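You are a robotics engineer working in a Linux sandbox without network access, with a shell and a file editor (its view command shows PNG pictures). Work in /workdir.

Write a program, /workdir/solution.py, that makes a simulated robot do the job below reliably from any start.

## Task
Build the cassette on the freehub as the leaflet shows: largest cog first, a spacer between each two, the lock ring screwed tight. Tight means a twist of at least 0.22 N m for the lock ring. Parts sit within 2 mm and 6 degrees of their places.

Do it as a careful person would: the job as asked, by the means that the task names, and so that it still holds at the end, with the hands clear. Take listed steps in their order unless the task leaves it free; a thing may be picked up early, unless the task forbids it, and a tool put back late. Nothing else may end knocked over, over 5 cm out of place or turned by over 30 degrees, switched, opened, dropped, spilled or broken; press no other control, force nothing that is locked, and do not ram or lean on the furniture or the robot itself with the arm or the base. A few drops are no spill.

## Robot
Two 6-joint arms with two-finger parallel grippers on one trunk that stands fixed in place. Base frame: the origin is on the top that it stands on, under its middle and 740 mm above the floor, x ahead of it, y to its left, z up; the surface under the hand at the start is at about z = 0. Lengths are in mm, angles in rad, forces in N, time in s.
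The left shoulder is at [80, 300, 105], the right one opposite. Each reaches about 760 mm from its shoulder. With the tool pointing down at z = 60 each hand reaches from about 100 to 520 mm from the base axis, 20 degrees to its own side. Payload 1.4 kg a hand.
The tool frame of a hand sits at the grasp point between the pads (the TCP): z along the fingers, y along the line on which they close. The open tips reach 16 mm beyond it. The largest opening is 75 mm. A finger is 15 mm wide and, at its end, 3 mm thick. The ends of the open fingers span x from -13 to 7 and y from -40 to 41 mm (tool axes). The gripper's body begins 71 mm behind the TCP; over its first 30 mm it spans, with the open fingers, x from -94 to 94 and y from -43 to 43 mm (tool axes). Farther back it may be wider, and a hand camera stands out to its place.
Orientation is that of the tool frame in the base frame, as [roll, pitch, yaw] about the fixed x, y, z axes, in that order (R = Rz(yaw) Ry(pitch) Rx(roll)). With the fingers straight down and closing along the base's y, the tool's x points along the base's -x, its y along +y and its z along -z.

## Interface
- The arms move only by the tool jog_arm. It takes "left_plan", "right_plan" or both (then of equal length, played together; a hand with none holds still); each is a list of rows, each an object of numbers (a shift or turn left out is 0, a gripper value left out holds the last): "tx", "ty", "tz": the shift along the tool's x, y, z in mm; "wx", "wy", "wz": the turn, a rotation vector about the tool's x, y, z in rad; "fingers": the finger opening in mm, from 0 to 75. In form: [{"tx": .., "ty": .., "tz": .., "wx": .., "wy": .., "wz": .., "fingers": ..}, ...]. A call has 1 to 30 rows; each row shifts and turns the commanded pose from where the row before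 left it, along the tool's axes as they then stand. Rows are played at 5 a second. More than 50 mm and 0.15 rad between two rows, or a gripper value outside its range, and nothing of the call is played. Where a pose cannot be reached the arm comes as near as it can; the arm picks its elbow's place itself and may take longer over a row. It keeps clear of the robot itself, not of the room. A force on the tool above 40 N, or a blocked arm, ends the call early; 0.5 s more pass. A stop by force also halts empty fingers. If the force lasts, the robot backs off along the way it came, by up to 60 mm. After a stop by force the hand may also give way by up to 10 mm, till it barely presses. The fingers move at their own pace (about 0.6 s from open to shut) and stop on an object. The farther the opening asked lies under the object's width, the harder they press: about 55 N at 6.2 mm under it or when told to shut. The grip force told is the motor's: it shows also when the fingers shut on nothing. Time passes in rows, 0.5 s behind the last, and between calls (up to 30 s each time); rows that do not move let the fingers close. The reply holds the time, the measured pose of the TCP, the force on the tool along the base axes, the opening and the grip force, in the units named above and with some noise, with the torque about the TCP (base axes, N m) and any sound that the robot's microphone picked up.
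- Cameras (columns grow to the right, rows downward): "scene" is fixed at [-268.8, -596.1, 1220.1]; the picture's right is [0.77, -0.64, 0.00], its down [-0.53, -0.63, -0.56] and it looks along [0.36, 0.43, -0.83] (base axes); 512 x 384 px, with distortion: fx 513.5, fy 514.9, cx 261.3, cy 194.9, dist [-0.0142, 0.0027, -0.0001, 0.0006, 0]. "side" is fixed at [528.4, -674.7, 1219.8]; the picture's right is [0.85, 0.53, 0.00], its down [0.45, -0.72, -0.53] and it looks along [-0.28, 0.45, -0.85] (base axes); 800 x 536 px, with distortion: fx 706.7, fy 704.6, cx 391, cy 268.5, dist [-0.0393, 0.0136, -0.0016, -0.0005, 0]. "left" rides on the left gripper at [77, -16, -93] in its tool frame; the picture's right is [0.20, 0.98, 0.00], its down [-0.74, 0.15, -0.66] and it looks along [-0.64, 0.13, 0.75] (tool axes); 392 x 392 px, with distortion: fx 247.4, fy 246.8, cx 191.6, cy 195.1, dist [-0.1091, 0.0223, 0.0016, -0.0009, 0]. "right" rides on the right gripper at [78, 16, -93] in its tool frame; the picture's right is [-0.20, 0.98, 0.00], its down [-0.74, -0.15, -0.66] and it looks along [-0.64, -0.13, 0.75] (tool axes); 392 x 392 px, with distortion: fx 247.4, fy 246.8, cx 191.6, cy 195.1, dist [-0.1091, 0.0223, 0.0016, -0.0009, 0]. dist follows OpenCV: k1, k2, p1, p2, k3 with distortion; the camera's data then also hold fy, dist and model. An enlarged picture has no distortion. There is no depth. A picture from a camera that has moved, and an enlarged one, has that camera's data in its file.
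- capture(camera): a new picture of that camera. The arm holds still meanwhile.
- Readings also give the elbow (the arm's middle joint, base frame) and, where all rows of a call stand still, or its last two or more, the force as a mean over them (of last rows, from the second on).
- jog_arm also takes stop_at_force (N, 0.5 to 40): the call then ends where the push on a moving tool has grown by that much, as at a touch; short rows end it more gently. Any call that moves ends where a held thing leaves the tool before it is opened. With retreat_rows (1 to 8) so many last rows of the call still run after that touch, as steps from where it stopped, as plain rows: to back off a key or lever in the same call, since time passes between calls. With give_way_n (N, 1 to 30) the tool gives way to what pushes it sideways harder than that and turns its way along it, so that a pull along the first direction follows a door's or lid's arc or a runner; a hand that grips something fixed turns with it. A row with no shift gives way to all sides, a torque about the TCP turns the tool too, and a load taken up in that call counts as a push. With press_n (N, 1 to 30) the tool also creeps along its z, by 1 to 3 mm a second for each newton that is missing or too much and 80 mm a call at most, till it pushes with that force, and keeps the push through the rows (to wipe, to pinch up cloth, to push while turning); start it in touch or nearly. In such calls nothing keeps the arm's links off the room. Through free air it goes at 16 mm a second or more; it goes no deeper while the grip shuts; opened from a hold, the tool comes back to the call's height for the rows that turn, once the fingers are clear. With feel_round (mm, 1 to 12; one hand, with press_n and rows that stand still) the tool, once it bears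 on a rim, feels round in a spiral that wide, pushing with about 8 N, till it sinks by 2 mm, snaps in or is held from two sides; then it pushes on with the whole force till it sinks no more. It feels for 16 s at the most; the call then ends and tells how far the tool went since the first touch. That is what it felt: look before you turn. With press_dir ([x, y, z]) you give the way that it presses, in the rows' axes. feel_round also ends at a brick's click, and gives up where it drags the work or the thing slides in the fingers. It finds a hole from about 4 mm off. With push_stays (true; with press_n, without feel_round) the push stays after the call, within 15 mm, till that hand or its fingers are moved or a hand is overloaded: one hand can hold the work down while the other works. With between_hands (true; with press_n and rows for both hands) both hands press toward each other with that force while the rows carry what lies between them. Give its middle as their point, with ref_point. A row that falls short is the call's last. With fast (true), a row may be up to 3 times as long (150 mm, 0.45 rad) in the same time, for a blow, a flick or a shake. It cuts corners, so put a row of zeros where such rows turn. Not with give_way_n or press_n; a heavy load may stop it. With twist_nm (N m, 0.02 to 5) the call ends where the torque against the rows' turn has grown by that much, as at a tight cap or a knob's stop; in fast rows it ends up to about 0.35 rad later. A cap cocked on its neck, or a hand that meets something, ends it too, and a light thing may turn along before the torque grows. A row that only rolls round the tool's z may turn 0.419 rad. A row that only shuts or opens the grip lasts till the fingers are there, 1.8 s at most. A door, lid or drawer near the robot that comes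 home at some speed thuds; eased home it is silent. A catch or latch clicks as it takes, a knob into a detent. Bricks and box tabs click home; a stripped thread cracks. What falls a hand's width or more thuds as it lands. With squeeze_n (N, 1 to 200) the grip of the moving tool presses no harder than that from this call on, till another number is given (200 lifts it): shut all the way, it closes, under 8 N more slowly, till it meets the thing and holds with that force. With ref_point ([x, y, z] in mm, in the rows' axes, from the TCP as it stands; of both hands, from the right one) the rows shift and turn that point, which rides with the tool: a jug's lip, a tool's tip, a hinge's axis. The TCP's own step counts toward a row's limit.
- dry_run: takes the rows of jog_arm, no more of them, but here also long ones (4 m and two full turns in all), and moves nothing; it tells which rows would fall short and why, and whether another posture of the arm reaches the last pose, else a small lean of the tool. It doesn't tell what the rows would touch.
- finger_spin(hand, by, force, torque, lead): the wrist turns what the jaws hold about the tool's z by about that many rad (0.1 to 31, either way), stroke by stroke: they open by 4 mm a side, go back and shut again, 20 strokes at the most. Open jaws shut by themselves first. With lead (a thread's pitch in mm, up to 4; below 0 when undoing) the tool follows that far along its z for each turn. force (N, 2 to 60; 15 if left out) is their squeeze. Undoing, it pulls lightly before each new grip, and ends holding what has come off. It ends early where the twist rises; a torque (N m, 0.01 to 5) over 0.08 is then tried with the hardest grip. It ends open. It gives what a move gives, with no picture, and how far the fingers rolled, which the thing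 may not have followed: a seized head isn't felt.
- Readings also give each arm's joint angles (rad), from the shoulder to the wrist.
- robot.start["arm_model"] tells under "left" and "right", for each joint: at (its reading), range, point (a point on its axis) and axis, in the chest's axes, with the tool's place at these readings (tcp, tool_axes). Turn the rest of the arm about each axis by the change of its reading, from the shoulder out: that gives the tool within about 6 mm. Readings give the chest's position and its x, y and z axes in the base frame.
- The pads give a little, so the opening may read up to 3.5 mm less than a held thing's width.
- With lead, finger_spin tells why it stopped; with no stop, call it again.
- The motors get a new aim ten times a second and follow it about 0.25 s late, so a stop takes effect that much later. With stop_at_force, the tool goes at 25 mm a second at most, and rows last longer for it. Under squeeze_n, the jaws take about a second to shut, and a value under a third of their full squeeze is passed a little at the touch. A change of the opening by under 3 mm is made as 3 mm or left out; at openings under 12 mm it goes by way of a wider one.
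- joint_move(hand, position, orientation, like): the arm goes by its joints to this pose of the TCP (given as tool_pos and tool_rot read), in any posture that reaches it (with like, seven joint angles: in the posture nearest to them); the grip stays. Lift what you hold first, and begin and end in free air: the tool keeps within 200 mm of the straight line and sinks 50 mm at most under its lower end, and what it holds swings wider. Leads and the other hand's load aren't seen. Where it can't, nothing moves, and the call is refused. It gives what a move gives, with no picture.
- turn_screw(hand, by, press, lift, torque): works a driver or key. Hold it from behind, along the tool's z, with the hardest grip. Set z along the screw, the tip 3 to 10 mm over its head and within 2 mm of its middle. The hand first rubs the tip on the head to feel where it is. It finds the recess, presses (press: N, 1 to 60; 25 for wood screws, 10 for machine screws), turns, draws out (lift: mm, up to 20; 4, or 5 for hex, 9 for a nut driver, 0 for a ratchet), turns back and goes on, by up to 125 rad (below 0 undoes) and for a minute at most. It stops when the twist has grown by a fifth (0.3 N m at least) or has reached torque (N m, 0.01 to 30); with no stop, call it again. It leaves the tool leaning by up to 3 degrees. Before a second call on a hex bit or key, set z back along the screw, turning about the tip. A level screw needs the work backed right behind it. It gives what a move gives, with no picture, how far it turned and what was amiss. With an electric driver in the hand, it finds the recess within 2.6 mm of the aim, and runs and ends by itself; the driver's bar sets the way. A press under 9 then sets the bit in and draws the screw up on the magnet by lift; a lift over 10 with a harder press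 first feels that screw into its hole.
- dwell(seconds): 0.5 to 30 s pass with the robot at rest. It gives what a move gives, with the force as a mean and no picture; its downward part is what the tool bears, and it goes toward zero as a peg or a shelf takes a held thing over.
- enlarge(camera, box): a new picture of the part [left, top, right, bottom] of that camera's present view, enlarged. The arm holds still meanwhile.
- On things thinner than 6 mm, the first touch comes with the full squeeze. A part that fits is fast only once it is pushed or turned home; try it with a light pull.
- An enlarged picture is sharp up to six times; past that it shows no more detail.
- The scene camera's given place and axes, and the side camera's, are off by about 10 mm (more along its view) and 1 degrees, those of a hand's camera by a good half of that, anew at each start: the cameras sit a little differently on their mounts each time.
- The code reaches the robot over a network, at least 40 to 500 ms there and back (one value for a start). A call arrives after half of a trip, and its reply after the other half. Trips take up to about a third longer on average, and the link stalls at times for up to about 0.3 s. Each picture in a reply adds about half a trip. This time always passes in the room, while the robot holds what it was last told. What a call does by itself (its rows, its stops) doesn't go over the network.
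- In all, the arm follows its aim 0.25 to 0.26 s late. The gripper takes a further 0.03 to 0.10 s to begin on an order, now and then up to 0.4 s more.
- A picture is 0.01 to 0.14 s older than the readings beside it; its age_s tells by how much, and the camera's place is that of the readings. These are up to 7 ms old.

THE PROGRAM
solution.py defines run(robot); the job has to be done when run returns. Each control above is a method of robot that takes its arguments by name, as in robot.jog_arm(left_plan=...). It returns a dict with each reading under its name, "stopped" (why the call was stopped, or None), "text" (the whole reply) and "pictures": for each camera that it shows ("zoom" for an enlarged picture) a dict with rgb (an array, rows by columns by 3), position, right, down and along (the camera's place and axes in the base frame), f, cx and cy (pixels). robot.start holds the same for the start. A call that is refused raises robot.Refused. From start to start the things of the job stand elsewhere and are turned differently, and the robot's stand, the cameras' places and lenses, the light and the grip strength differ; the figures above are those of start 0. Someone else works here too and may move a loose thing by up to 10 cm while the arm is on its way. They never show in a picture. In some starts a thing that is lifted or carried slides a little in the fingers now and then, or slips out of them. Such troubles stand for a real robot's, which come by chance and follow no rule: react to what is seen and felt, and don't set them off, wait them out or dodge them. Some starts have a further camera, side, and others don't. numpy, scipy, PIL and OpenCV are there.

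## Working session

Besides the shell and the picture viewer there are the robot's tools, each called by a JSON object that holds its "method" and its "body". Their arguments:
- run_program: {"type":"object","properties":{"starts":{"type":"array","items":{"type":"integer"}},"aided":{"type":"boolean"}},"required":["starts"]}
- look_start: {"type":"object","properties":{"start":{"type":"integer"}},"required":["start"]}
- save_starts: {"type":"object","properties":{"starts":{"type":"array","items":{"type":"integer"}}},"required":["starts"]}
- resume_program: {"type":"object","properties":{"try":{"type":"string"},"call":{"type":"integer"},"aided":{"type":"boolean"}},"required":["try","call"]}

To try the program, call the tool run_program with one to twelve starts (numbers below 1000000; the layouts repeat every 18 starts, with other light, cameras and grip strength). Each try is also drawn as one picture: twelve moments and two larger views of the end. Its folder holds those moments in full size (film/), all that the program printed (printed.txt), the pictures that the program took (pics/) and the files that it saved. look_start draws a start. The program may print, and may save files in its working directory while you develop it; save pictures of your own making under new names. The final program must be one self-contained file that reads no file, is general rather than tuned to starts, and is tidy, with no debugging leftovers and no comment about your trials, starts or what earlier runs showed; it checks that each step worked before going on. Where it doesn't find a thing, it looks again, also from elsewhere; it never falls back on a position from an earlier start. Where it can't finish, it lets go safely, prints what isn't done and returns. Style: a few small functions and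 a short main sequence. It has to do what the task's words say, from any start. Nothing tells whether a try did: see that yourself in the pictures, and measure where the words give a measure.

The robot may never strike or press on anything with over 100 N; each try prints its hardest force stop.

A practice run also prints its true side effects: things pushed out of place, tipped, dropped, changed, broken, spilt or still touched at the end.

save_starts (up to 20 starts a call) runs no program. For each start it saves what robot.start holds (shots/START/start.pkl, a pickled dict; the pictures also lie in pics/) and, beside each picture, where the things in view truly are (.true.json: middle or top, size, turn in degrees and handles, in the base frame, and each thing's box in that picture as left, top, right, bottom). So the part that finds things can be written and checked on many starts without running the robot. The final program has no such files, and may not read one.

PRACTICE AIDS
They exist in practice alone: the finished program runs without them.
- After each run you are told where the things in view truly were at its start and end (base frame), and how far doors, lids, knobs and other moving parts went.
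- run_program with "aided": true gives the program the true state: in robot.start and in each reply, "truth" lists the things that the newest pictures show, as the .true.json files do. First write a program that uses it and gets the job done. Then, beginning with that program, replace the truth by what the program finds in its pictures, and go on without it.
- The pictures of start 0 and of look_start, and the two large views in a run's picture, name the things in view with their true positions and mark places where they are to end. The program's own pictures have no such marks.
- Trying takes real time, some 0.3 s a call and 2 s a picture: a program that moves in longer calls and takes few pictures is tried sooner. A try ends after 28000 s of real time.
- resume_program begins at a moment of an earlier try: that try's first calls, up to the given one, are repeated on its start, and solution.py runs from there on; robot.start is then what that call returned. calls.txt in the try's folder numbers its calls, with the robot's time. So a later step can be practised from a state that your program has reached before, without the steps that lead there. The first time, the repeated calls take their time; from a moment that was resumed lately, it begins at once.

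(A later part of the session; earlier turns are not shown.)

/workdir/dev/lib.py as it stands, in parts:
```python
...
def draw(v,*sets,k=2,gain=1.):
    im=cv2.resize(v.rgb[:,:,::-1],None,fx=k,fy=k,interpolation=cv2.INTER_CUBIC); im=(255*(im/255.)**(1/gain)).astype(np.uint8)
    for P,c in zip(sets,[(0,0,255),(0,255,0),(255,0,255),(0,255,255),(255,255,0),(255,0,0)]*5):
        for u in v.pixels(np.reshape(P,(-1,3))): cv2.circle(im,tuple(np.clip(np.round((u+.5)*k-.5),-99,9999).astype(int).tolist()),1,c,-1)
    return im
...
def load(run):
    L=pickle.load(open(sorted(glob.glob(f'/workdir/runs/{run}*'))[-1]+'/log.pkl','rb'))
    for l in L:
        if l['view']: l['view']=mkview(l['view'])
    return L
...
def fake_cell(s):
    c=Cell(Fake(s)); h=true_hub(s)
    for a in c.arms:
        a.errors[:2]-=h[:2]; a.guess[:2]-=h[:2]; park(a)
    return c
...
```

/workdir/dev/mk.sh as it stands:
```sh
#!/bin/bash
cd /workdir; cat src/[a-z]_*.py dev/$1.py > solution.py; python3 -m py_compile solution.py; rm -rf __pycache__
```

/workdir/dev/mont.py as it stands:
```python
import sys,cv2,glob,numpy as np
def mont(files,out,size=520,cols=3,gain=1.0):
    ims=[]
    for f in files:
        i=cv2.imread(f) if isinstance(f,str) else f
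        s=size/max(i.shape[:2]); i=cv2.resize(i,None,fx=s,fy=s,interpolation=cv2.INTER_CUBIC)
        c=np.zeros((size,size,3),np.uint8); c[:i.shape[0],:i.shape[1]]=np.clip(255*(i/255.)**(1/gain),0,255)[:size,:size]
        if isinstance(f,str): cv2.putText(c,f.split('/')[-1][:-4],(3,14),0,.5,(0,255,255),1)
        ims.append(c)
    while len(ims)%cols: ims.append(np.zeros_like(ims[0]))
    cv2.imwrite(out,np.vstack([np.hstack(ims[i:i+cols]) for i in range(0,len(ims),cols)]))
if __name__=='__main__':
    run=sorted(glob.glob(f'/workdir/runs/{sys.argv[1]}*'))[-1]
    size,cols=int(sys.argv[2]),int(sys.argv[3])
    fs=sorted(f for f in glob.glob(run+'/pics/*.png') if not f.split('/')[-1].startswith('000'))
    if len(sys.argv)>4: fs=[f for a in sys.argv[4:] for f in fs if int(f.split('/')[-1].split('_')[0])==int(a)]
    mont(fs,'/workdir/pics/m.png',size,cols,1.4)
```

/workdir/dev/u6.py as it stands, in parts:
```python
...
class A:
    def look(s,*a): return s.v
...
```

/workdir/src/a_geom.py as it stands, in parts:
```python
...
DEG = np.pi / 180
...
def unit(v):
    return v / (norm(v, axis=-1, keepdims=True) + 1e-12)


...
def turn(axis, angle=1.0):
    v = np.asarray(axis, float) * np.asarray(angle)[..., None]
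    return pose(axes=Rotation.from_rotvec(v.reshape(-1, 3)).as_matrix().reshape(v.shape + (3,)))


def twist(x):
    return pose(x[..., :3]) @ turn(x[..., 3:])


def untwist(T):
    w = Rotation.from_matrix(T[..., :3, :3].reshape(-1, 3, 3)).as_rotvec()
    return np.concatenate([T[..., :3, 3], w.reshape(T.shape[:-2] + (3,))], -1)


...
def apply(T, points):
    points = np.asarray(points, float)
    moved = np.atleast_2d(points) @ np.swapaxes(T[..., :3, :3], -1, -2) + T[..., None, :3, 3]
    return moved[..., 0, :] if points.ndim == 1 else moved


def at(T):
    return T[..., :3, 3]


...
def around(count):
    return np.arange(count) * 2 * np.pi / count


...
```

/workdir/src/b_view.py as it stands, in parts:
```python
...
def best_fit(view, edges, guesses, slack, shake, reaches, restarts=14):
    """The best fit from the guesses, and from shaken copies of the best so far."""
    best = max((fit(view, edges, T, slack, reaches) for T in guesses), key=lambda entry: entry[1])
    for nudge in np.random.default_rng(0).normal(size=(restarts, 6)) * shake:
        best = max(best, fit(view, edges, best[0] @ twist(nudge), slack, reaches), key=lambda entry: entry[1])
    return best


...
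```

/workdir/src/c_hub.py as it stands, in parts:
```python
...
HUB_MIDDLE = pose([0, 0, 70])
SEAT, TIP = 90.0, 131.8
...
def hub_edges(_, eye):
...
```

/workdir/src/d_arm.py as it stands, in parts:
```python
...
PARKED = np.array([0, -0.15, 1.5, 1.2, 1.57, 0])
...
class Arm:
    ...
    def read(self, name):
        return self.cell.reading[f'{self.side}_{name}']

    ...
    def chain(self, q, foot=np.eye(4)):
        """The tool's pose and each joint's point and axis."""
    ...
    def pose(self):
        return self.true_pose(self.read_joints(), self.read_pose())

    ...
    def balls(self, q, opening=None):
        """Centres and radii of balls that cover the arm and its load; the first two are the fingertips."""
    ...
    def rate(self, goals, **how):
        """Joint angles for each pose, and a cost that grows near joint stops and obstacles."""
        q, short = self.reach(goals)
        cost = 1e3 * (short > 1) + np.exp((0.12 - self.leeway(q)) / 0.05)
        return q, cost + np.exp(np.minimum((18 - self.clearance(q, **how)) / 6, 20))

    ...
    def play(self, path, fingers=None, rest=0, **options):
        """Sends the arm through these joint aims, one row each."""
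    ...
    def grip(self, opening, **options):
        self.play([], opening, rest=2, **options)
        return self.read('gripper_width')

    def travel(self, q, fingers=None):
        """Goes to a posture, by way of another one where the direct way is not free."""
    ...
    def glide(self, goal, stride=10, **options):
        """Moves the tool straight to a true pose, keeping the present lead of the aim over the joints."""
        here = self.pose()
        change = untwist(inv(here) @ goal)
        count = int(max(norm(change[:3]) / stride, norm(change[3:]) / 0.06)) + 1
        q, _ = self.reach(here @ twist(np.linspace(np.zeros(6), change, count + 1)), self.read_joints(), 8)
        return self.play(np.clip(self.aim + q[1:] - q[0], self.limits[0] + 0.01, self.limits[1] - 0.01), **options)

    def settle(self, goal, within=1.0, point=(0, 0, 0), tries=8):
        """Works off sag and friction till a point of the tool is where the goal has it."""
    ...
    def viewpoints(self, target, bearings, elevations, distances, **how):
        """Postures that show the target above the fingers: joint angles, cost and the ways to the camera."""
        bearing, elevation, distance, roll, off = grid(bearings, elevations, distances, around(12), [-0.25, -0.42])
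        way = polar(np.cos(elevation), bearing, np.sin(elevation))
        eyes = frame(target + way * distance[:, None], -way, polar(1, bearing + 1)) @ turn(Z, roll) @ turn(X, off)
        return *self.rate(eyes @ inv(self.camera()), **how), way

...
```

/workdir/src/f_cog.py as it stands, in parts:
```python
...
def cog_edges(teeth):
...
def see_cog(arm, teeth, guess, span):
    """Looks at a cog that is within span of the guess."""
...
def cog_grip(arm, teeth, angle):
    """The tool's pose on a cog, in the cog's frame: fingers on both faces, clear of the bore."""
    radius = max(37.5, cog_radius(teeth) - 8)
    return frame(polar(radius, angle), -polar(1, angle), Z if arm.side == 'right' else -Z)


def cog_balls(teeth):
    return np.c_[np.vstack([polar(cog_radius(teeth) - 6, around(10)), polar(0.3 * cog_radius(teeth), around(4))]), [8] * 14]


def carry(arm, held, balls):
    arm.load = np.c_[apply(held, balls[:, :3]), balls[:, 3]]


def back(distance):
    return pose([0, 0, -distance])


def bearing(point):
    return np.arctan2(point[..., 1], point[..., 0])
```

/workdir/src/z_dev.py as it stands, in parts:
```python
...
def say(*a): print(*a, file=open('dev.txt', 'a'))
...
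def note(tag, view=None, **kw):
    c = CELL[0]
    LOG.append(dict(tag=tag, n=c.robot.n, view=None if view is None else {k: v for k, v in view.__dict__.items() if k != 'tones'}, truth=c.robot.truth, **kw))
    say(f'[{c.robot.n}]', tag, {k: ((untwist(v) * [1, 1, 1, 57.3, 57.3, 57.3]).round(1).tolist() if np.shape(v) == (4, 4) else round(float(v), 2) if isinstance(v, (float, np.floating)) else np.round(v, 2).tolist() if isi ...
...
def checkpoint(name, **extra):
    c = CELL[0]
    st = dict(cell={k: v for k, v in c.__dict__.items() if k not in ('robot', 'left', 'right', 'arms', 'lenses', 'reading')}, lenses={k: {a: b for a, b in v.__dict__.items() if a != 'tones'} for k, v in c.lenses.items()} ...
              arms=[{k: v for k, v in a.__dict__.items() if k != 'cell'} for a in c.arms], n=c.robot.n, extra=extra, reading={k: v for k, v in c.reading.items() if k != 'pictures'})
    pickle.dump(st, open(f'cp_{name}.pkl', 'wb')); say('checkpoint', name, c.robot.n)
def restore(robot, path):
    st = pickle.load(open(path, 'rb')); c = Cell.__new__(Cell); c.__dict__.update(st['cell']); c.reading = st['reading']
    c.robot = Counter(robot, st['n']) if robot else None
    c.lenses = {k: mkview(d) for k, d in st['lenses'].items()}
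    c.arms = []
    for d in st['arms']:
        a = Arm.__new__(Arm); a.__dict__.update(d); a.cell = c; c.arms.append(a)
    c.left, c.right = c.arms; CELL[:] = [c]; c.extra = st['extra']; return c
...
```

```bash
cd /workdir/dev; cat > u9.py <<'E'
from lib import *
D=pickle.load(open('cal.pkl','rb'))
def feats(a,q):
    tool,pts,ax=a.chain(q); W=lambda c:(np.cross(c[:,None]-pts,-Z/1000)*ax).sum(-1)
    g=W(apply(tool,[-40,0,-110])); gx=W(apply(tool,[0,0,-110])); ge=W((pts[:,2]+pts[:,3])/2)*[0,1,1,0,0,0]
    dq=np.diff(np.vstack([PARKED,q]),axis=0)
    return dict(g=g*[0,1,1,1,1,0],g6=gx*[0,0,0,0,0,4],ge=ge,sg=np.tanh(gx/.01)*.2,dir=np.sign(dq)*.2,lin=(q-a.zero)*.4,quad=(q-a.zero)**2*.3)
def trial(names,tilt,links=0,cam=0):
    res=[]; out=[]
    for (s,h),ds in D.items():
        a=getattr(fake_cell(s),h); q=np.array([d['q'] for d in ds]); Tr=np.array([d['Tr'] for d in ds]); Th=np.array([d['M']@d['Th'] for d in ds]); F=feats(a,q); fix=inv(a.chain(q)[0])@Tr
        sp=np.r_[40,40,8,tilt,tilt,.02,0,.02,.03,.07,.04,.05,[7]*3,[.01]*3,[.03]*(6*len(names))]
        def f(u):
            x=u*sp; dq=x[6:12]+sum(x[18+6*i:24+6*i]*F[n] for i,n in enumerate(names))
            foot=pose(a.guess[:3])@pose(a.points[0])@twist(x[:6])@pose(-a.points[0])
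            E=untwist(inv(HUB_MIDDLE)@a.chain(q+dq,foot)[0]@fix@twist(x[12:18])@a.mount@Th)
            return np.r_[(E/np.repeat([.4,.15*DEG],3)).ravel(),u]
        o=least_squares(f,np.zeros(len(sp)),loss='soft_l1',f_scale=2); n=6*len(q); J=o.jac; dof=np.trace(J[:n]@inv(J.T@J)@J[:n].T)
        res.append((o.fun[:n].reshape(-1,6)*np.repeat([.4,.15],3))*np.sqrt(n/(n-dof))); x=o.x*sp; out.append(np.r_[x[3:6]*([1,1,1] if h=='left' else [-1,1,-1]),x[18:]]/DEG)
    res=np.vstack(res); print(names,tilt,'mad',1.48*np.median(abs(res),0),'\n    mean',np.mean(out,0).round(1),'\n    sd  ',np.std(out,0).round(1))
for names in(['g'],['g','g6'],['g','sg'],['g','dir'],['g','lin'],['g','ge']):
    for tilt in(.02,0): trial(names,tilt)
E
python3 u9.py
```

```text
['g'] 0.02 mad [0.73 0.55 0.38 0.14 0.15 0.21] 
    mean [ 0.9 -0.4  0.4  0.   0.2  1.6  2.5  0.9  0. ] 
    sd   [0.4 0.4 0.4 0.  1.  1.2 1.4 1.5 0. ]
['g'] 0 mad [0.75 0.61 0.68 0.28 0.28 0.24] 
    mean [0.  0.  0.9 0.  0.4 2.9 2.5 3.1 0. ] 
    sd   [0.  0.  0.4 0.  1.2 1.1 1.2 4.9 0. ]
['g', 'g6'] 0.02 mad [0.74 0.55 0.38 0.15 0.16 0.2 ] 
    mean [ 1.  -0.4  0.4 -0.   0.3  1.6  2.4  0.6  0.   0.   0.   0.   0.   0.  -1.2] 
    sd   [0.4 0.4 0.4 0.  1.1 1.3 1.4 1.3 0.  0.  0.  0.  0.  0.  0.6]
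['g', 'g6'] 0 mad [0.75 0.6  0.68 0.3  0.24 0.25] 
    mean [ 0.   0.   0.9  0.   0.4  2.9  2.5  3.1  0.   0.   0.   0.   0.   0.  -0.4] 
    sd   [0.  0.  0.4 0.  1.2 1.2 1.3 4.9 0.  0.  0.  0.  0.  0.  1. ]
['g', 'sg'] 0.02 mad [0.67 0.57 0.41 0.14 0.16 0.19] 
    mean [ 1.  -0.4  0.4 -0.   0.2  1.5  2.1  0.4  0.  -0.  -0.1 -0.1  0.2  0.2 -0.6] 
    sd   [0.4 0.4 0.4 0.  1.  1.2 1.6 1.4 0.  0.  0.2 0.1 0.4 0.6 0.3]
['g', 'sg'] 0 mad [0.71 0.64 0.7  0.3  0.27 0.24] 
    mean [ 0.   0.   0.9  0.   0.3  2.8  2.1  2.2  0.   0.   0.1 -0.2  0.2  0.4 -0.2] 
    sd   [0.  0.  0.4 0.  1.1 1.3 1.9 4.2 0.  0.  0.2 0.2 0.5 0.7 0.5]
['g', 'dir'] 0.02 mad [0.51 0.49 0.34 0.15 0.17 0.16] 
    mean [ 0.9 -0.5  0.4  0.   0.4  1.4  1.7  1.  -0.  -0.4 -0.1  0.  -0.2 -0.2 -0. ] 
    sd   [0.4 0.4 0.4 0.  1.1 1.3 1.1 1.1 0.  0.2 0.2 0.2 0.2 0.2 0.2]
['g', 'dir'] 0 mad [0.64 0.52 0.64 0.22 0.24 0.21] 
    mean [ 0.   0.   0.9 -0.   0.7  2.6  1.4  2.5 -0.  -0.4 -0.3 -0.3 -0.4 -0.3 -0.1] 
    sd   [0.  0.  0.4 0.  1.2 1.1 1.1 4.4 0.  0.2 0.2 0.4 0.3 0.2 0.2]
['g', 'lin'] 0.02 mad [0.64 0.56 0.45 0.14 0.15 0.2 ] 
    mean [ 0.8 -0.5  0.4  0.   0.4  1.2  1.3  0.1 -0.  -0.1 -0.  -0.2 -1.  -0.5  0.1] 
    sd   [0.4 0.3 0.4 0.  0.7 0.8 0.7 0.3 0.  0.3 0.7 1.  1.  0.8 0.1]
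['g', 'lin'] 0 mad [0.71 0.56 0.62 0.24 0.25 0.24] 
    mean [ 0.   0.   1.  -0.   0.4  3.2  1.3  0.2  0.   0.1 -0.3 -0.9 -1.6 -0.9  0. ] 
    sd   [0.  0.  0.5 0.  1.1 1.6 1.2 0.3 0.  0.9 1.  1.3 0.9 0.9 0.1]
['g', 'ge'] 0.02 mad [0.72 0.55 0.35 0.14 0.15 0.21] 
    mean [ 0.9 -0.4  0.4 -0.   0.4  1.5  2.5  0.8 -0.   0.  -0.1  0.1  0.   0.   0. ] 
    sd   [0.3 0.4 0.4 0.  0.6 1.1 1.3 1.5 0.  0.  0.7 0.2 0.  0.  0. ]
['g', 'ge'] 0 mad [0.76 0.6  0.66 0.26 0.27 0.25] 
    mean [ 0.   0.   0.9  0.   0.8  2.6  2.5  3.  -0.  -0.  -0.4 -0.3  0.   0.   0. ] 
    sd   [0.  0.  0.4 0.  0.8 1.1 1.2 4.9 0.  0.  0.8 0.9 0.  0.  0. ]
```

```bash
cd /workdir/dev; cat > u9.py <<'E'
from lib import *
D=pickle.load(open('cal.pkl','rb'))
def trial(names,tilt,show=False):
    res=[]; out=[]
    for (s,h),ds in D.items():
        a=getattr(fake_cell(s),h); q=np.array([d['q'] for d in ds]); Tr=np.array([d['Tr'] for d in ds]); Th=np.array([d['M']@d['Th'] for d in ds]); fix=inv(a.chain(q)[0])@Tr
        tool,pts,ax=a.chain(q); M=np.cross(apply(tool,[-40,0,-110])[:,None]-pts,-Z/1000); g=(M*ax).sum(-1); fw=np.cross(ax[:,1],Z); sg=1 if h=='left' else -1
        side=(M[:,0]*fw).sum(1)[:,None]*fw
        F={'sb':(pts[:,0],side*3),'sw':(pts[:,3],side*3),'cb':(pts[:,0],fw*.3*sg),'cw':(pts[:,3],fw*.3*sg),'cf':(pts[:,3],unit(pts[:,3]-pts[:,2])*.3*sg),'cu':(pts[:,2],unit(pts[:,2]-pts[:,1])*.3*sg),'t5':(pts[:,4],np.cross(ax[:,3],ax[:,4])*.3),'t6':(pts[:,5],np.cross(ax[:,4],ax[:,5])*.3),
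           'tx':(at(tool),0*fw+X*.3*sg),'ty':(at(tool),0*fw+Y*.3)}
        dr=np.sign(np.diff(np.vstack([PARKED,q]),axis=0))
        sp=np.r_[40,40,8,tilt,tilt,.02,0,.02,.03,.07,.04,.05,[7]*3,[.01]*3,0,[.03]*4,0,[.002]*6,[.1]*len(names)]
        def f(u):
            x=u*sp; dq=x[6:12]+x[18:24]*g+x[24:30]*dr
            foot=pose(a.guess[:3])@pose(a.points[0])@twist(x[:6])@pose(-a.points[0]); T=a.chain(q+dq)[0]
            for i,n in enumerate(names): T=pose(F[n][0])@turn(F[n][1]*x[30+i])@pose(-F[n][0])@T
            E=untwist(inv(HUB_MIDDLE)@foot@T@fix@twist(x[12:18])@a.mount@Th)
            return np.r_[(E/np.repeat([.4,.15*DEG],3)).ravel(),u]
        o=least_squares(f,np.zeros(len(sp)),loss='soft_l1',f_scale=2); n=6*len(q); J=o.jac; dof=np.trace(J[:n]@inv(J.T@J)@J[:n].T)
        res.append((o.fun[:n].reshape(-1,6)*np.repeat([.4,.15],3))*np.sqrt(n/(n-dof))); x=o.x*sp; out.append(np.r_[x[3:6]*([1,1,1] if h=='left' else [-1,1,-1]),x[19:23],x[30:]]/DEG)
    res=np.vstack(res); print(names,tilt,'mad',1.48*np.median(abs(res),0),'\n    mean',np.mean(out,0).round(1),' sd',np.std(out,0).round(1))
    if show: print(np.array(out).round(1))
trial([],.02,True)
for names in(['sb'],['sw'],['cb'],['cw'],['cf'],['t5','t6'],['tx','ty']):
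    for tilt in(0,): trial(names,tilt)
E
python3 u9.py
```

```text
[] 0.02 mad [0.5  0.5  0.34 0.15 0.17 0.16] 
    mean [ 0.9 -0.5  0.4  0.4  1.4  1.7  1. ]  sd [0.4 0.4 0.4 1.1 1.3 1.1 1.2]
[[ 0.8 -0.5  0.1 -0.9  2.7  0.6  0.6]
 [ 1.1 -0.6  0.6  1.1  1.9  1.7 -0.2]
 [ 0.9 -0.6  0.5 -0.6  2.5  0.4  0.5]
 [ 0.8 -0.6  0.5  1.7 -1.9  0.5  3.6]
 [ 0.3 -0.9  0.2 -0.   1.8  1.3  0.7]
 [ 1.7 -1.2  0.4  0.6  2.1  3.6  0.4]
 [ 0.5 -0.2  0.3  2.4  1.9  3.3  2.8]
 [ 1.5  0.2 -0.2  0.3  1.5  1.5  0.4]
 [ 0.6 -0.2  1.3 -1.   0.4  1.9  0.3]
 [ 1.  -0.2  0.5  0.5  1.1  2.3  1.1]]
['sb'] 0 mad [0.63 0.53 0.65 0.22 0.26 0.19] 
    mean [0.  0.  0.9 0.5 3.  1.2 1.4 1.5]  sd [0.  0.  0.4 1.3 1.  1.2 1.1 2.7]
['sw'] 0 mad [0.62 0.49 0.61 0.22 0.26 0.2 ] 
    mean [0.  0.  0.9 1.1 2.9 2.2 0.9 1.9]  sd [0.  0.  0.4 1.4 1.1 1.7 1.4 2.9]
['cb'] 0 mad [0.58 0.49 0.65 0.23 0.24 0.16] 
    mean [0.  0.  0.9 0.2 2.7 1.2 2.6 1.7]  sd [0.  0.  0.4 1.5 1.2 1.1 4.4 1.3]
['cw'] 0 mad [0.61 0.5  0.63 0.23 0.24 0.18] 
    mean [ 0.   0.   0.9  0.6  2.7  1.6  2.  -0. ]  sd [0.  0.  0.4 1.2 1.2 1.3 4.4 1.5]
['cf'] 0 mad [0.58 0.51 0.64 0.24 0.27 0.2 ] 
    mean [ 0.   0.   0.9  0.6  2.7  1.6  2.1 -0.2]  sd [0.  0.  0.4 1.2 1.1 1.1 4.4 1.2]
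['t5', 't6'] 0 mad [0.55 0.45 0.72 0.24 0.22 0.2 ] 
    mean [ 0.   0.   0.7  0.2  2.4  0.7  2.1 -1.   0.2]  sd [0.  0.  0.4 1.2 0.9 1.  4.4 0.6 0.5]
['tx', 'ty'] 0 mad [0.59 0.45 0.47 0.16 0.19 0.16] 
    mean [ 0.   0.   0.4  0.3  2.   1.3  1.   3.2 -1.6]  sd [0.  0.  0.4 1.  1.  0.9 1.4 1.5 1.2]
```

```bash
cd /workdir/src
cat >> c_hub.py <<'E'
def tip_edges(T, eye):
    pairs = hub_edges(T, eye)
    return pairs[pairs[:, 0, 2] + at(HUB_MIDDLE)[2] > 123]


E
cat > ../dev/x3.py <<'E'
def watch_post(c):
    L=c.left
    q,cost,way=L.viewpoints(TIP*Z,around(12),np.array([66,74,82])*DEG,[150,180],opening=25,alone=True)
    centres,radii=L.balls(q,25); keep=np.minimum(norm(centres-[0,-40,150],axis=-1),norm(centres-[-20,-130,160],axis=-1))-radii
    cost=cost+np.exp((85-keep.min(1))/8)-4*way[:,2]; i=cost.argmin(); L.travel(q[i],fingers=25)
    v=L.look(TIP*Z,60); T,sh=best_fit(v,tip_edges,[HUB_MIDDLE],[3,3,3,.003,.003,.003],[1,1,1,0,0,0],(16,10,6,3,2),6)
    note('tip',v,T=T,share=sh,way=way[i],keep=keep[i].min(),cost=cost[i]); return HUB_MIDDLE@inv(T)
def over_hub(b,tilt,z,far=0.,side=0.):
    return turn(Z,b)@pose([-far,side,z])@turn(Y,-tilt)
def experiment(robot):
    c=restore(robot,'/workdir/runs/012_start15/cp_held28.pkl'); L,R=c.left,c.right; n=28
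    C=see_cog(R,n,L.pose()@c.extra['held'],10)
    la=bearing(apply(inv(C),at(L.pose())))
    a=la+np.r_[np.arange(110,140,3),-np.arange(110,140,3)]*DEG; G=C@cog_grip(R,n,a)
    q,cost=R.rate(G@back(40),opening=24); cost=cost+R.rate(G,opening=24,skip=6)[1]; i=cost.argmin(); G=G[i]; a=a[i]
    R.travel(q[i],fingers=24); R.settle(G@back(40),1.5); note('hover',R.look(at(C),150),a=(a-la)/DEG,cost=cost[i])
    R.glide(G); m=R.settle(G,.8); w=R.grip(0); note('both',R.look(at(C),150),m=m,w=w,moved=inv(G)@R.pose(),F=np.array(R.read('contact_force')))
    held=inv(G)@C
    L.grip(24); L.glide(L.pose()@back(50)); L.load=L.load[:0]; carry(R,held,cog_balls(n))
    note('given',R.look(at(C),150),w=R.read('gripper_width'))
    fix=watch_post(c)
    b=260*DEG; goal=over_hub(b,8*DEG,146)@turn(Z,-a)
    q,cost=R.rate(pose([0,0,15])@goal@inv(held)); R.travel(q); R.glide(goal@inv(held))
    for k in range(3):
        m=R.settle(goal@inv(held),.5,at(held)); C=see_cog(L,n,inv(fix)@R.pose()@held,8 if k==0 else 3); C=fix@C; held=inv(R.pose())@C; note('servo',m=m,C=C,err=at(C)-at(goal))
        a=bearing(at(inv(held))); goal=over_hub(b,8*DEG,146)@turn(Z,-a)
    checkpoint('over28',held=held,fix=fix,goal=goal)
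    note('close',L.look(TIP*Z,50)); note('own',R.look(TIP*Z,80))
    # friction trials
    T0=goal@inv(held); rng=np.random.default_rng(0)
    for k in range(8):
        T=pose(rng.normal(size=3)*[2,2,1]+[0,0,3])@T0; e=[]
        for j in range(6):
            R.glide(T)
            if k%2 and j<3:
                A=np.array([14,-12,10,-8,6,-4,2,0])*1e-3; R.play(R.aim+A[:,None]*np.ones(6))
            e.append(norm(at(R.pose()@held)-at(T@held)))
        say('dither' if k%2 else 'plain',np.array(e))
E
../dev/mk.sh x3
```

```text
(no output)
```

{"method": "resume_program", "body": {"try": "012_start15", "call": 90}}

```text
start 15: the program ran to its end; ended at 325 s after 110 calls; force stops 0; side effects: cs cog28 is still touched; picture: runs/013_start15/film.png
truly, at the start (base frame, mm): twenty-eight tooth cog middle [340.0, 293.0, 65.0], turned 90.0 degrees; cog spacer middle [273.0, -210.0, 14.0], turned -94.0 degrees; twenty-four tooth cog middle [340.0, 193.0, 57.0], turned 90.0 degrees; cog spacer middle [270.0, -275.0, 17.0], turned -90.0 degrees; twenty-one tooth cog middle [340.0, 393.0, 50.0], turned 90.0 degrees; cog spacer middle [270.0, -350.0, 17.0], turned -90.0 degrees; eighteen tooth cog middle [339.0, 145.0, 44.0], turned 0.0 degrees; cog spacer middle [360.0, -201.0, 17.0], turned -87.0 degrees; sixteen tooth cog middle [339.0, 245.0, 40.0], turned 0.0 degrees; cog spacer middle [357.0, -275.0, 17.0], turned -89.0 degrees; fourteen tooth cog middle [338.0, 345.0, 36.0], turned 0.0 degrees; lock ring middle [366.0, -341.0, 18.0], turned -92.0 degrees; leaflet middle [557.0, 37.0, 133.0], turned -85.0 degrees; enamel mug middle [630.0, -580.0, 40.0], turned -76.0 degrees; small enamel tin middle [630.0, 580.0, 36.0], turned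 -110.0 degrees
truly, at the end (base frame, mm): twenty-eight tooth cog middle [293.0, -2.0, 146.0], turned -168.0 degrees; cog spacer middle [273.0, -210.0, 14.0], turned -94.0 degrees; twenty-four tooth cog middle [340.0, 193.0, 57.0], turned 90.0 degrees; cog spacer middle [270.0, -275.0, 17.0], turned -90.0 degrees; twenty-one tooth cog middle [340.0, 393.0, 50.0], turned 90.0 degrees; cog spacer middle [270.0, -350.0, 17.0], turned -90.0 degrees; eighteen tooth cog middle [339.0, 145.0, 44.0], turned 0.0 degrees; cog spacer middle [360.0, -201.0, 17.0], turned -87.0 degrees; sixteen tooth cog middle [339.0, 245.0, 40.0], turned 0.0 degrees; cog spacer middle [357.0, -275.0, 17.0], turned -89.0 degrees; fourteen tooth cog middle [338.0, 345.0, 36.0], turned 0.0 degrees; lock ring middle [366.0, -341.0, 18.0], turned -92.0 degrees; leaflet middle [557.0, 37.0, 133.0], turned -85.0 degrees
```

```bash
cd /workdir; cat runs/013*/dev.txt; cd dev; cat >> lib.py <<'E'
def show(run,tags=None,size=392,cols=4,sl=slice(None),gain=1.3,out='/workdir/pics/m.png'):
    ims=[]
    for l in [l for l in load(run) if l['view'] and (tags is None or l['tag'] in tags)][sl]:
        v=l['view']; S=[]
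        if l['tag']=='cog' and l.get('_T') is not None: S=[apply(l['_T'],cog_edges(l['teeth'])(None,apply(inv(l['_T']),at(v.pose)))[::2,0])]
        if l['tag']=='tip': S=[apply(l['T'],tip_edges(None,apply(inv(l['T']),at(v.pose)))[:,0])]
        if '_P' in l: S=[l['_P']]
        im=draw(v,*S,k=2 if S else 1,gain=gain); im=cv2.resize(im,(size,size),interpolation=cv2.INTER_AREA); cv2.putText(im,f"{l['n']} {l['tag']}",(3,14),0,.5,(0,255,255),1); ims.append(im)
    mont(ims,out,size,cols)
E
python3 -c "
from lib import *
show('013')"
```

```text
[91] cog {'teeth': 28, 'off': [3.9, 3.6, -0.7, 0.5, 0.0, -90.0], 'share': 0.82}
[94] hover {'a': -134.0, 'cost': 0.07}
[105] both {'m': 1.01, 'w': 1.6, 'moved': [0.5, -0.6, -0.1, 0.3, 0.1, -0.4], 'F': [-1.6, -0.4, 0.5]}
[108] given {'w': 1.6}
[111] tip {'T': [0.3, 0.4, 69.6, 0.0, -0.0, -0.0], 'share': 0.67, 'way': [0.14, 0.24, 0.96], 'keep': 100.67, 'cost': -3.6}
[120] cog {'teeth': 28, 'off': [0.3, -2.5, 3.6, -0.8, -1.0, 0.2], 'share': 0.83}
[120] servo {'m': 0.43, 'C': [-0.6, 2.5, 149.4, -4.6, -10.4, -166.5], 'err': [-0.61, 2.52, 3.43]}
[129] cog {'teeth': 28, 'off': [0.1, -0.4, 0.1, 0.1, 0.2, 0.1], 'share': 0.81}
[129] servo {'m': 1.09, 'C': [1.4, 0.2, 146.8, -2.5, -11.3, -167.8], 'err': [1.36, 0.21, 0.82]}
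[138] cog {'teeth': 28, 'off': [-0.5, 0.3, -0.1, -0.0, -0.1, -0.1], 'share': 0.81}
[138] servo {'m': 0.54, 'C': [0.7, -1.0, 146.0, -3.0, -11.4, -168.5], 'err': [0.68, -0.97, -0.01]}
checkpoint over28 138
[139] close {}
[140] own {}
plain [4.33 1.3  1.07 1.02 1.04 0.86]
dither [2.89 1.51 1.46 1.64 1.33 0.56]
plain [5.44 2.86 0.7  2.08 2.06 1.93]
dither [1.74 1.17 0.79 2.29 2.03 0.48]
plain [1.29 1.3  0.49 1.71 1.32 0.9 ]
dither [2.88 1.64 1.44 2.24 0.84 0.77]
plain [3.64 1.45 3.28 2.44 1.97 1.24]
dither [3.78 0.42 2.24 1.44 0.56 0.56]
```

```bash
cd /workdir; ls; ls src dev runs; wc -l src/*.py; cat dev/mk.sh; cat src/a_geom.py src/b_view.py
```

```text
dev
pics
runs
shots
solution.py
src
start0
dev:
arm.pkl
base0.py
base1.py
cal.pkl
cog.pkl
e1.py
e2.py
e3.py
e4.py
e5.py
e6.py
fits.pkl
kin.py
lib.py
mk.sh
mont.py
t1.py
t10.py
t2.py
t3.py
t4.py
t5.py
t6.py
t7.py
t8.py
t9.py
u1.py
u2.py
u3.py
u4.py
u5.py
u6.py
u7.py
u8.py
u9.py
vis0.py
x1.py
x2.py
x3.py

runs:
002_start15
003_start15
004_start15
005_start15
006_start15
007_start15
008_start0
008_start14
008_start17
008_start6
009_start15
009_start6
010_start0
010_start14
010_start15
011_start14
011_start15
012_start15
013_start15

src:
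a_geom.py
b_view.py
c_hub.py
d_arm.py
e_cal.py
f_cog.py
z_dev.py
   82 src/a_geom.py
  133 src/b_view.py
   59 src/c_hub.py
  257 src/d_arm.py
   87 src/e_cal.py
   84 src/f_cog.py
   39 src/z_dev.py
  741 total
#!/bin/bash
cd /workdir; cat src/[a-z]_*.py dev/$1.py > solution.py; python3 -m py_compile solution.py; rm -rf __pycache__
"""Builds the cassette on the freehub.

All places are kept in the hub's frame: origin on the bench under its axle, z up, lengths in mm.
"""
import cv2
import numpy as np
from numpy.linalg import inv, norm
from scipy.optimize import least_squares
from scipy.spatial.transform import Rotation

X, Y, Z = np.eye(3)
DEG = np.pi / 180


class Trouble(Exception):
    """A step did not work."""


# ---------------------------------------------------------------- geometry

def vec(*parts):
    """Stacks numbers or arrays along a new last axis."""
    return np.stack(np.broadcast_arrays(*parts), -1).astype(float)


def unit(v):
    return v / (norm(v, axis=-1, keepdims=True) + 1e-12)


def grid(*axes):
    """All combinations of the given values, as one flat array for each axis."""
    return [a.ravel() for a in np.meshgrid(*axes, indexing='ij')]


def pose(place=(0, 0, 0), axes=np.eye(3)):
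    T = np.zeros(np.broadcast_shapes(np.shape(place)[:-1], np.shape(axes)[:-2]) + (4, 4))
    T[..., :3, :3], T[..., :3, 3], T[..., 3, 3] = axes, place, 1
    return T


def turn(axis, angle=1.0):
    v = np.asarray(axis, float) * np.asarray(angle)[..., None]
    return pose(axes=Rotation.from_rotvec(v.reshape(-1, 3)).as_matrix().reshape(v.shape + (3,)))


def twist(x):
    return pose(x[..., :3]) @ turn(x[..., 3:])


def untwist(T):
    w = Rotation.from_matrix(T[..., :3, :3].reshape(-1, 3, 3)).as_rotvec()
    return np.concatenate([T[..., :3, 3], w.reshape(T.shape[:-2] + (3,))], -1)


def frame(place, z, y):
    z = unit(np.asarray(z, float))
    x = unit(np.cross(y, z))
    return pose(place, np.stack(np.broadcast_arrays(x, np.cross(z, x), z), -1))


def apply(T, points):
    points = np.asarray(points, float)
    moved = np.atleast_2d(points) @ np.swapaxes(T[..., :3, :3], -1, -2) + T[..., None, :3, 3]
    return moved[..., 0, :] if points.ndim == 1 else moved


def at(T):
    return T[..., :3, 3]


def polar(radius, angle, z=0):
    return vec(radius * np.cos(angle), radius * np.sin(angle), z)


def around(count):
    return np.arange(count) * 2 * np.pi / count


def wrap(angle, period=2 * np.pi):
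    return (angle + period / 2) % period - period / 2


# ---------------------------------------------------------------- pictures

class View:
    """A picture with its lens and the camera's pose."""

    def __init__(self, picture):
        self.rgb = picture['rgb']
        self.f = np.array([picture['f'], picture.get('fy', picture['f'])])
        self.centre = np.array([picture['cx'], picture['cy']])
        self.dist = picture.get('dist', np.zeros(5))
        self.pose = frame(picture['position'], picture['along'], picture['down'])
        self.size = np.array(self.rgb.shape[1::-1])
        self.tones = cv2.GaussianBlur(np.sqrt(self.rgb.astype(np.float32) / 255), (0, 0), 0.8)

    def pixels(self, points):
        p = apply(inv(self.pose), points)
        x, y = (p[..., i] / np.maximum(p[..., 2], 1e-3) for i in (0, 1))
        r2 = np.minimum(x * x + y * y, 3)
        k1, k2, p1, p2, _ = self.dist
        gain = 1 + k1 * r2 + k2 * r2 * r2
        return self.centre + self.f * vec(x * gain + 2 * p1 * x * y + p2 * (r2 + 2 * x * x),
                                          y * gain + 2 * p2 * x * y + p1 * (r2 + 2 * y * y))

    def rays(self, pixels):
        flat = (np.reshape(pixels, (-1, 1, 2)) - self.centre) / self.f
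        flat = cv2.undistortPoints(flat, np.eye(3), np.array(self.dist, float))[:, 0]
        return unit(vec(*flat.T, 1)) @ self.pose[:3, :3].T

    def on_level(self, pixels, z):
        rays, eye = self.rays(pixels), at(self.pose)
        return eye + rays * (z - eye[2]) / np.minimum(rays[:, 2:], -1e-3)

    def holds(self, pixels, border=2):
        return ((pixels > border) & (pixels < self.size - 1 - border)).all(-1)


def sample(image, pixels):
    flat = pixels.reshape(-1, 2).astype(np.float32)
    padded = np.pad(flat, ((0, -len(flat) % 4096), (0, 0))).reshape(-1, 4096, 2)
    values = cv2.remap(image, padded, None, cv2.INTER_LINEAR, borderMode=cv2.BORDER_REPLICATE)
    return values.reshape((-1,) + image.shape[2:])[:len(flat)].reshape(pixels.shape[:-1] + image.shape[2:])


def step(x, width):
    return 0.5 + 0.5 * np.tanh(x / width / 2)


def circle(radius, z, count, middle=(0, 0, 0)):
    """An edge: pairs of a point on it and a point just further along it."""
    a = around(count)
    return np.stack([polar(radius, a, z), polar(radius, a + 0.01, z)], 1) + middle


def line(start, end, count):
    points = np.linspace(start, end, count)
    return np.stack([points, points + 0.2 * unit(points[1] - points[0])], 1)


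def hidden(points, eye, cylinders):
    """Which points lie behind one of the cylinders (radius, foot, top) round the z axis."""
    way = eye - points
    rise = np.where(abs(way[:, 2]) < 1e-6, 1e-6, way[:, 2])
    nearest = -(points[:, :2] * way[:, :2]).sum(1) / ((way[:, :2] ** 2).sum(1) + 1e-9)
    covered = np.zeros(len(points), bool)
    for radius, foot, top in cylinders:
        a, b = (foot + 0.03 - points[:, 2]) / rise, (top - 0.03 - points[:, 2]) / rise
        low, high = np.maximum(np.minimum(a, b), 0), np.minimum(np.maximum(a, b), 1)
        closest = points[:, :2] + np.clip(nearest, low, high)[:, None] * way[:, :2]
        covered |= (low < high) & (norm(closest, axis=1) < radius - 0.05)
    return covered


def find_edges(view, pairs, reach):
    """For each edge point, the nearest clear edge in the picture: its pixel, normal and weight."""
    here = view.pixels(pairs[:, 0])
    along = unit(view.pixels(pairs[:, 1]) - here)
    normal = vec(-along[:, 1], along[:, 0])
    offsets = np.arange(-reach - 1, reach + 1.01, 0.5)
    across = here[:, None] + offsets[:, None] * normal[:, None]
    profile = sample(view.tones, across + np.array([-1, 0, 1])[:, None, None, None] * along[:, None]).mean(0)
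    slope = norm(profile[:, 2:] - profile[:, :-2], axis=2)
    before, mid, after, offsets = slope[:, :-2], slope[:, 1:-1], slope[:, 2:], offsets[2:-2]
    score = np.minimum(mid, 0.06) * (mid >= before) * (mid >= after) * np.exp(-1.1 * (offsets / reach) ** 2)
    best = np.arange(len(here)), score.argmax(1)
    shift = 0.25 * (before - after)[best] / np.minimum((before - 2 * mid + after)[best], -1e-9)
    weight = np.clip((mid[best] - 0.008) / 0.03, 0, 1) * (score[best] > 0) * view.holds(here)
    return here + (offsets[best[1]] + np.clip(shift, -0.5, 0.5))[:, None] * normal, normal, weight


def fit(view, edges, T, slack, reaches):
    """Moves a shape until its edges lie on the picture's; gives its pose and the share that match.

    edges(pose, eye) gives the shape's visible edges in its own frame; slack is how far it is
    expected to shift along and turn about its own axes.
    """
    x, share, slack = np.zeros(6), 0, np.array(slack, float)
    nudges = np.vstack([np.zeros(6), np.diag([0.01] * 3 + [1e-4] * 3)])
    for reach in reaches:
        pairs = edges(T @ twist(x), apply(inv(T @ twist(x)), at(view.pose)))
        if len(pairs) < 10:
            return T, 0
        found, normal, weight = find_edges(view, apply(T @ twist(x), pairs), reach)
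        for _ in range(5):
            miss = ((view.pixels(apply(T @ twist(x + nudges), pairs[:, 0])) - found) * normal).sum(-1)
            slope = (miss[1:] - miss[0]) / nudges[1:].sum(1)[:, None]
            trust = weight ** 2 / (1 + (5 * miss[0] / reach) ** 2) / reach
            x = x - np.linalg.solve((slope * trust) @ slope.T + np.diag(slack ** -2),
                                    (slope * trust) @ miss[0] + x / slack ** 2)
        share = np.mean((abs(miss[0]) < 0.8) & (weight > 0.3))
    return T @ twist(x), share


def best_fit(view, edges, guesses, slack, shake, reaches, restarts=14):
    """The best fit from the guesses, and from shaken copies of the best so far."""
    best = max((fit(view, edges, T, slack, reaches) for T in guesses), key=lambda entry: entry[1])
    for nudge in np.random.default_rng(0).normal(size=(restarts, 6)) * shake:
        best = max(best, fit(view, edges, best[0] @ twist(nudge), slack, reaches), key=lambda entry: entry[1])
    return best


def match(view, pairs, poses, blur):
    """How well the picture's edges run along a shape's edges, for each of many poses."""
    dx, dy = (cv2.Sobel(view.tones, -1, *order, scale=1 / 8) for order in ((1, 0), (0, 1)))
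    field = np.dstack([(dy * dy - dx * dx).sum(2), -2 * (dx * dy).sum(2)]) / ((dx * dx + dy * dy).sum(2) + 3e-4)[..., None]
    field = cv2.GaussianBlur(field, (0, 0), blur)
    scores = []
    for some in np.array_split(poses, len(poses) * len(pairs) // 200000 + 1):
        here = view.pixels(apply(some, pairs[:, 0]))
        x, y = np.moveaxis(unit(view.pixels(apply(some, pairs[:, 1])) - here), -1, 0)
        scores.append(((sample(field, here) * vec(x * x - y * y, 2 * x * y)).sum(-1) * view.holds(here)).mean(1))
    return np.concatenate(scores)
```

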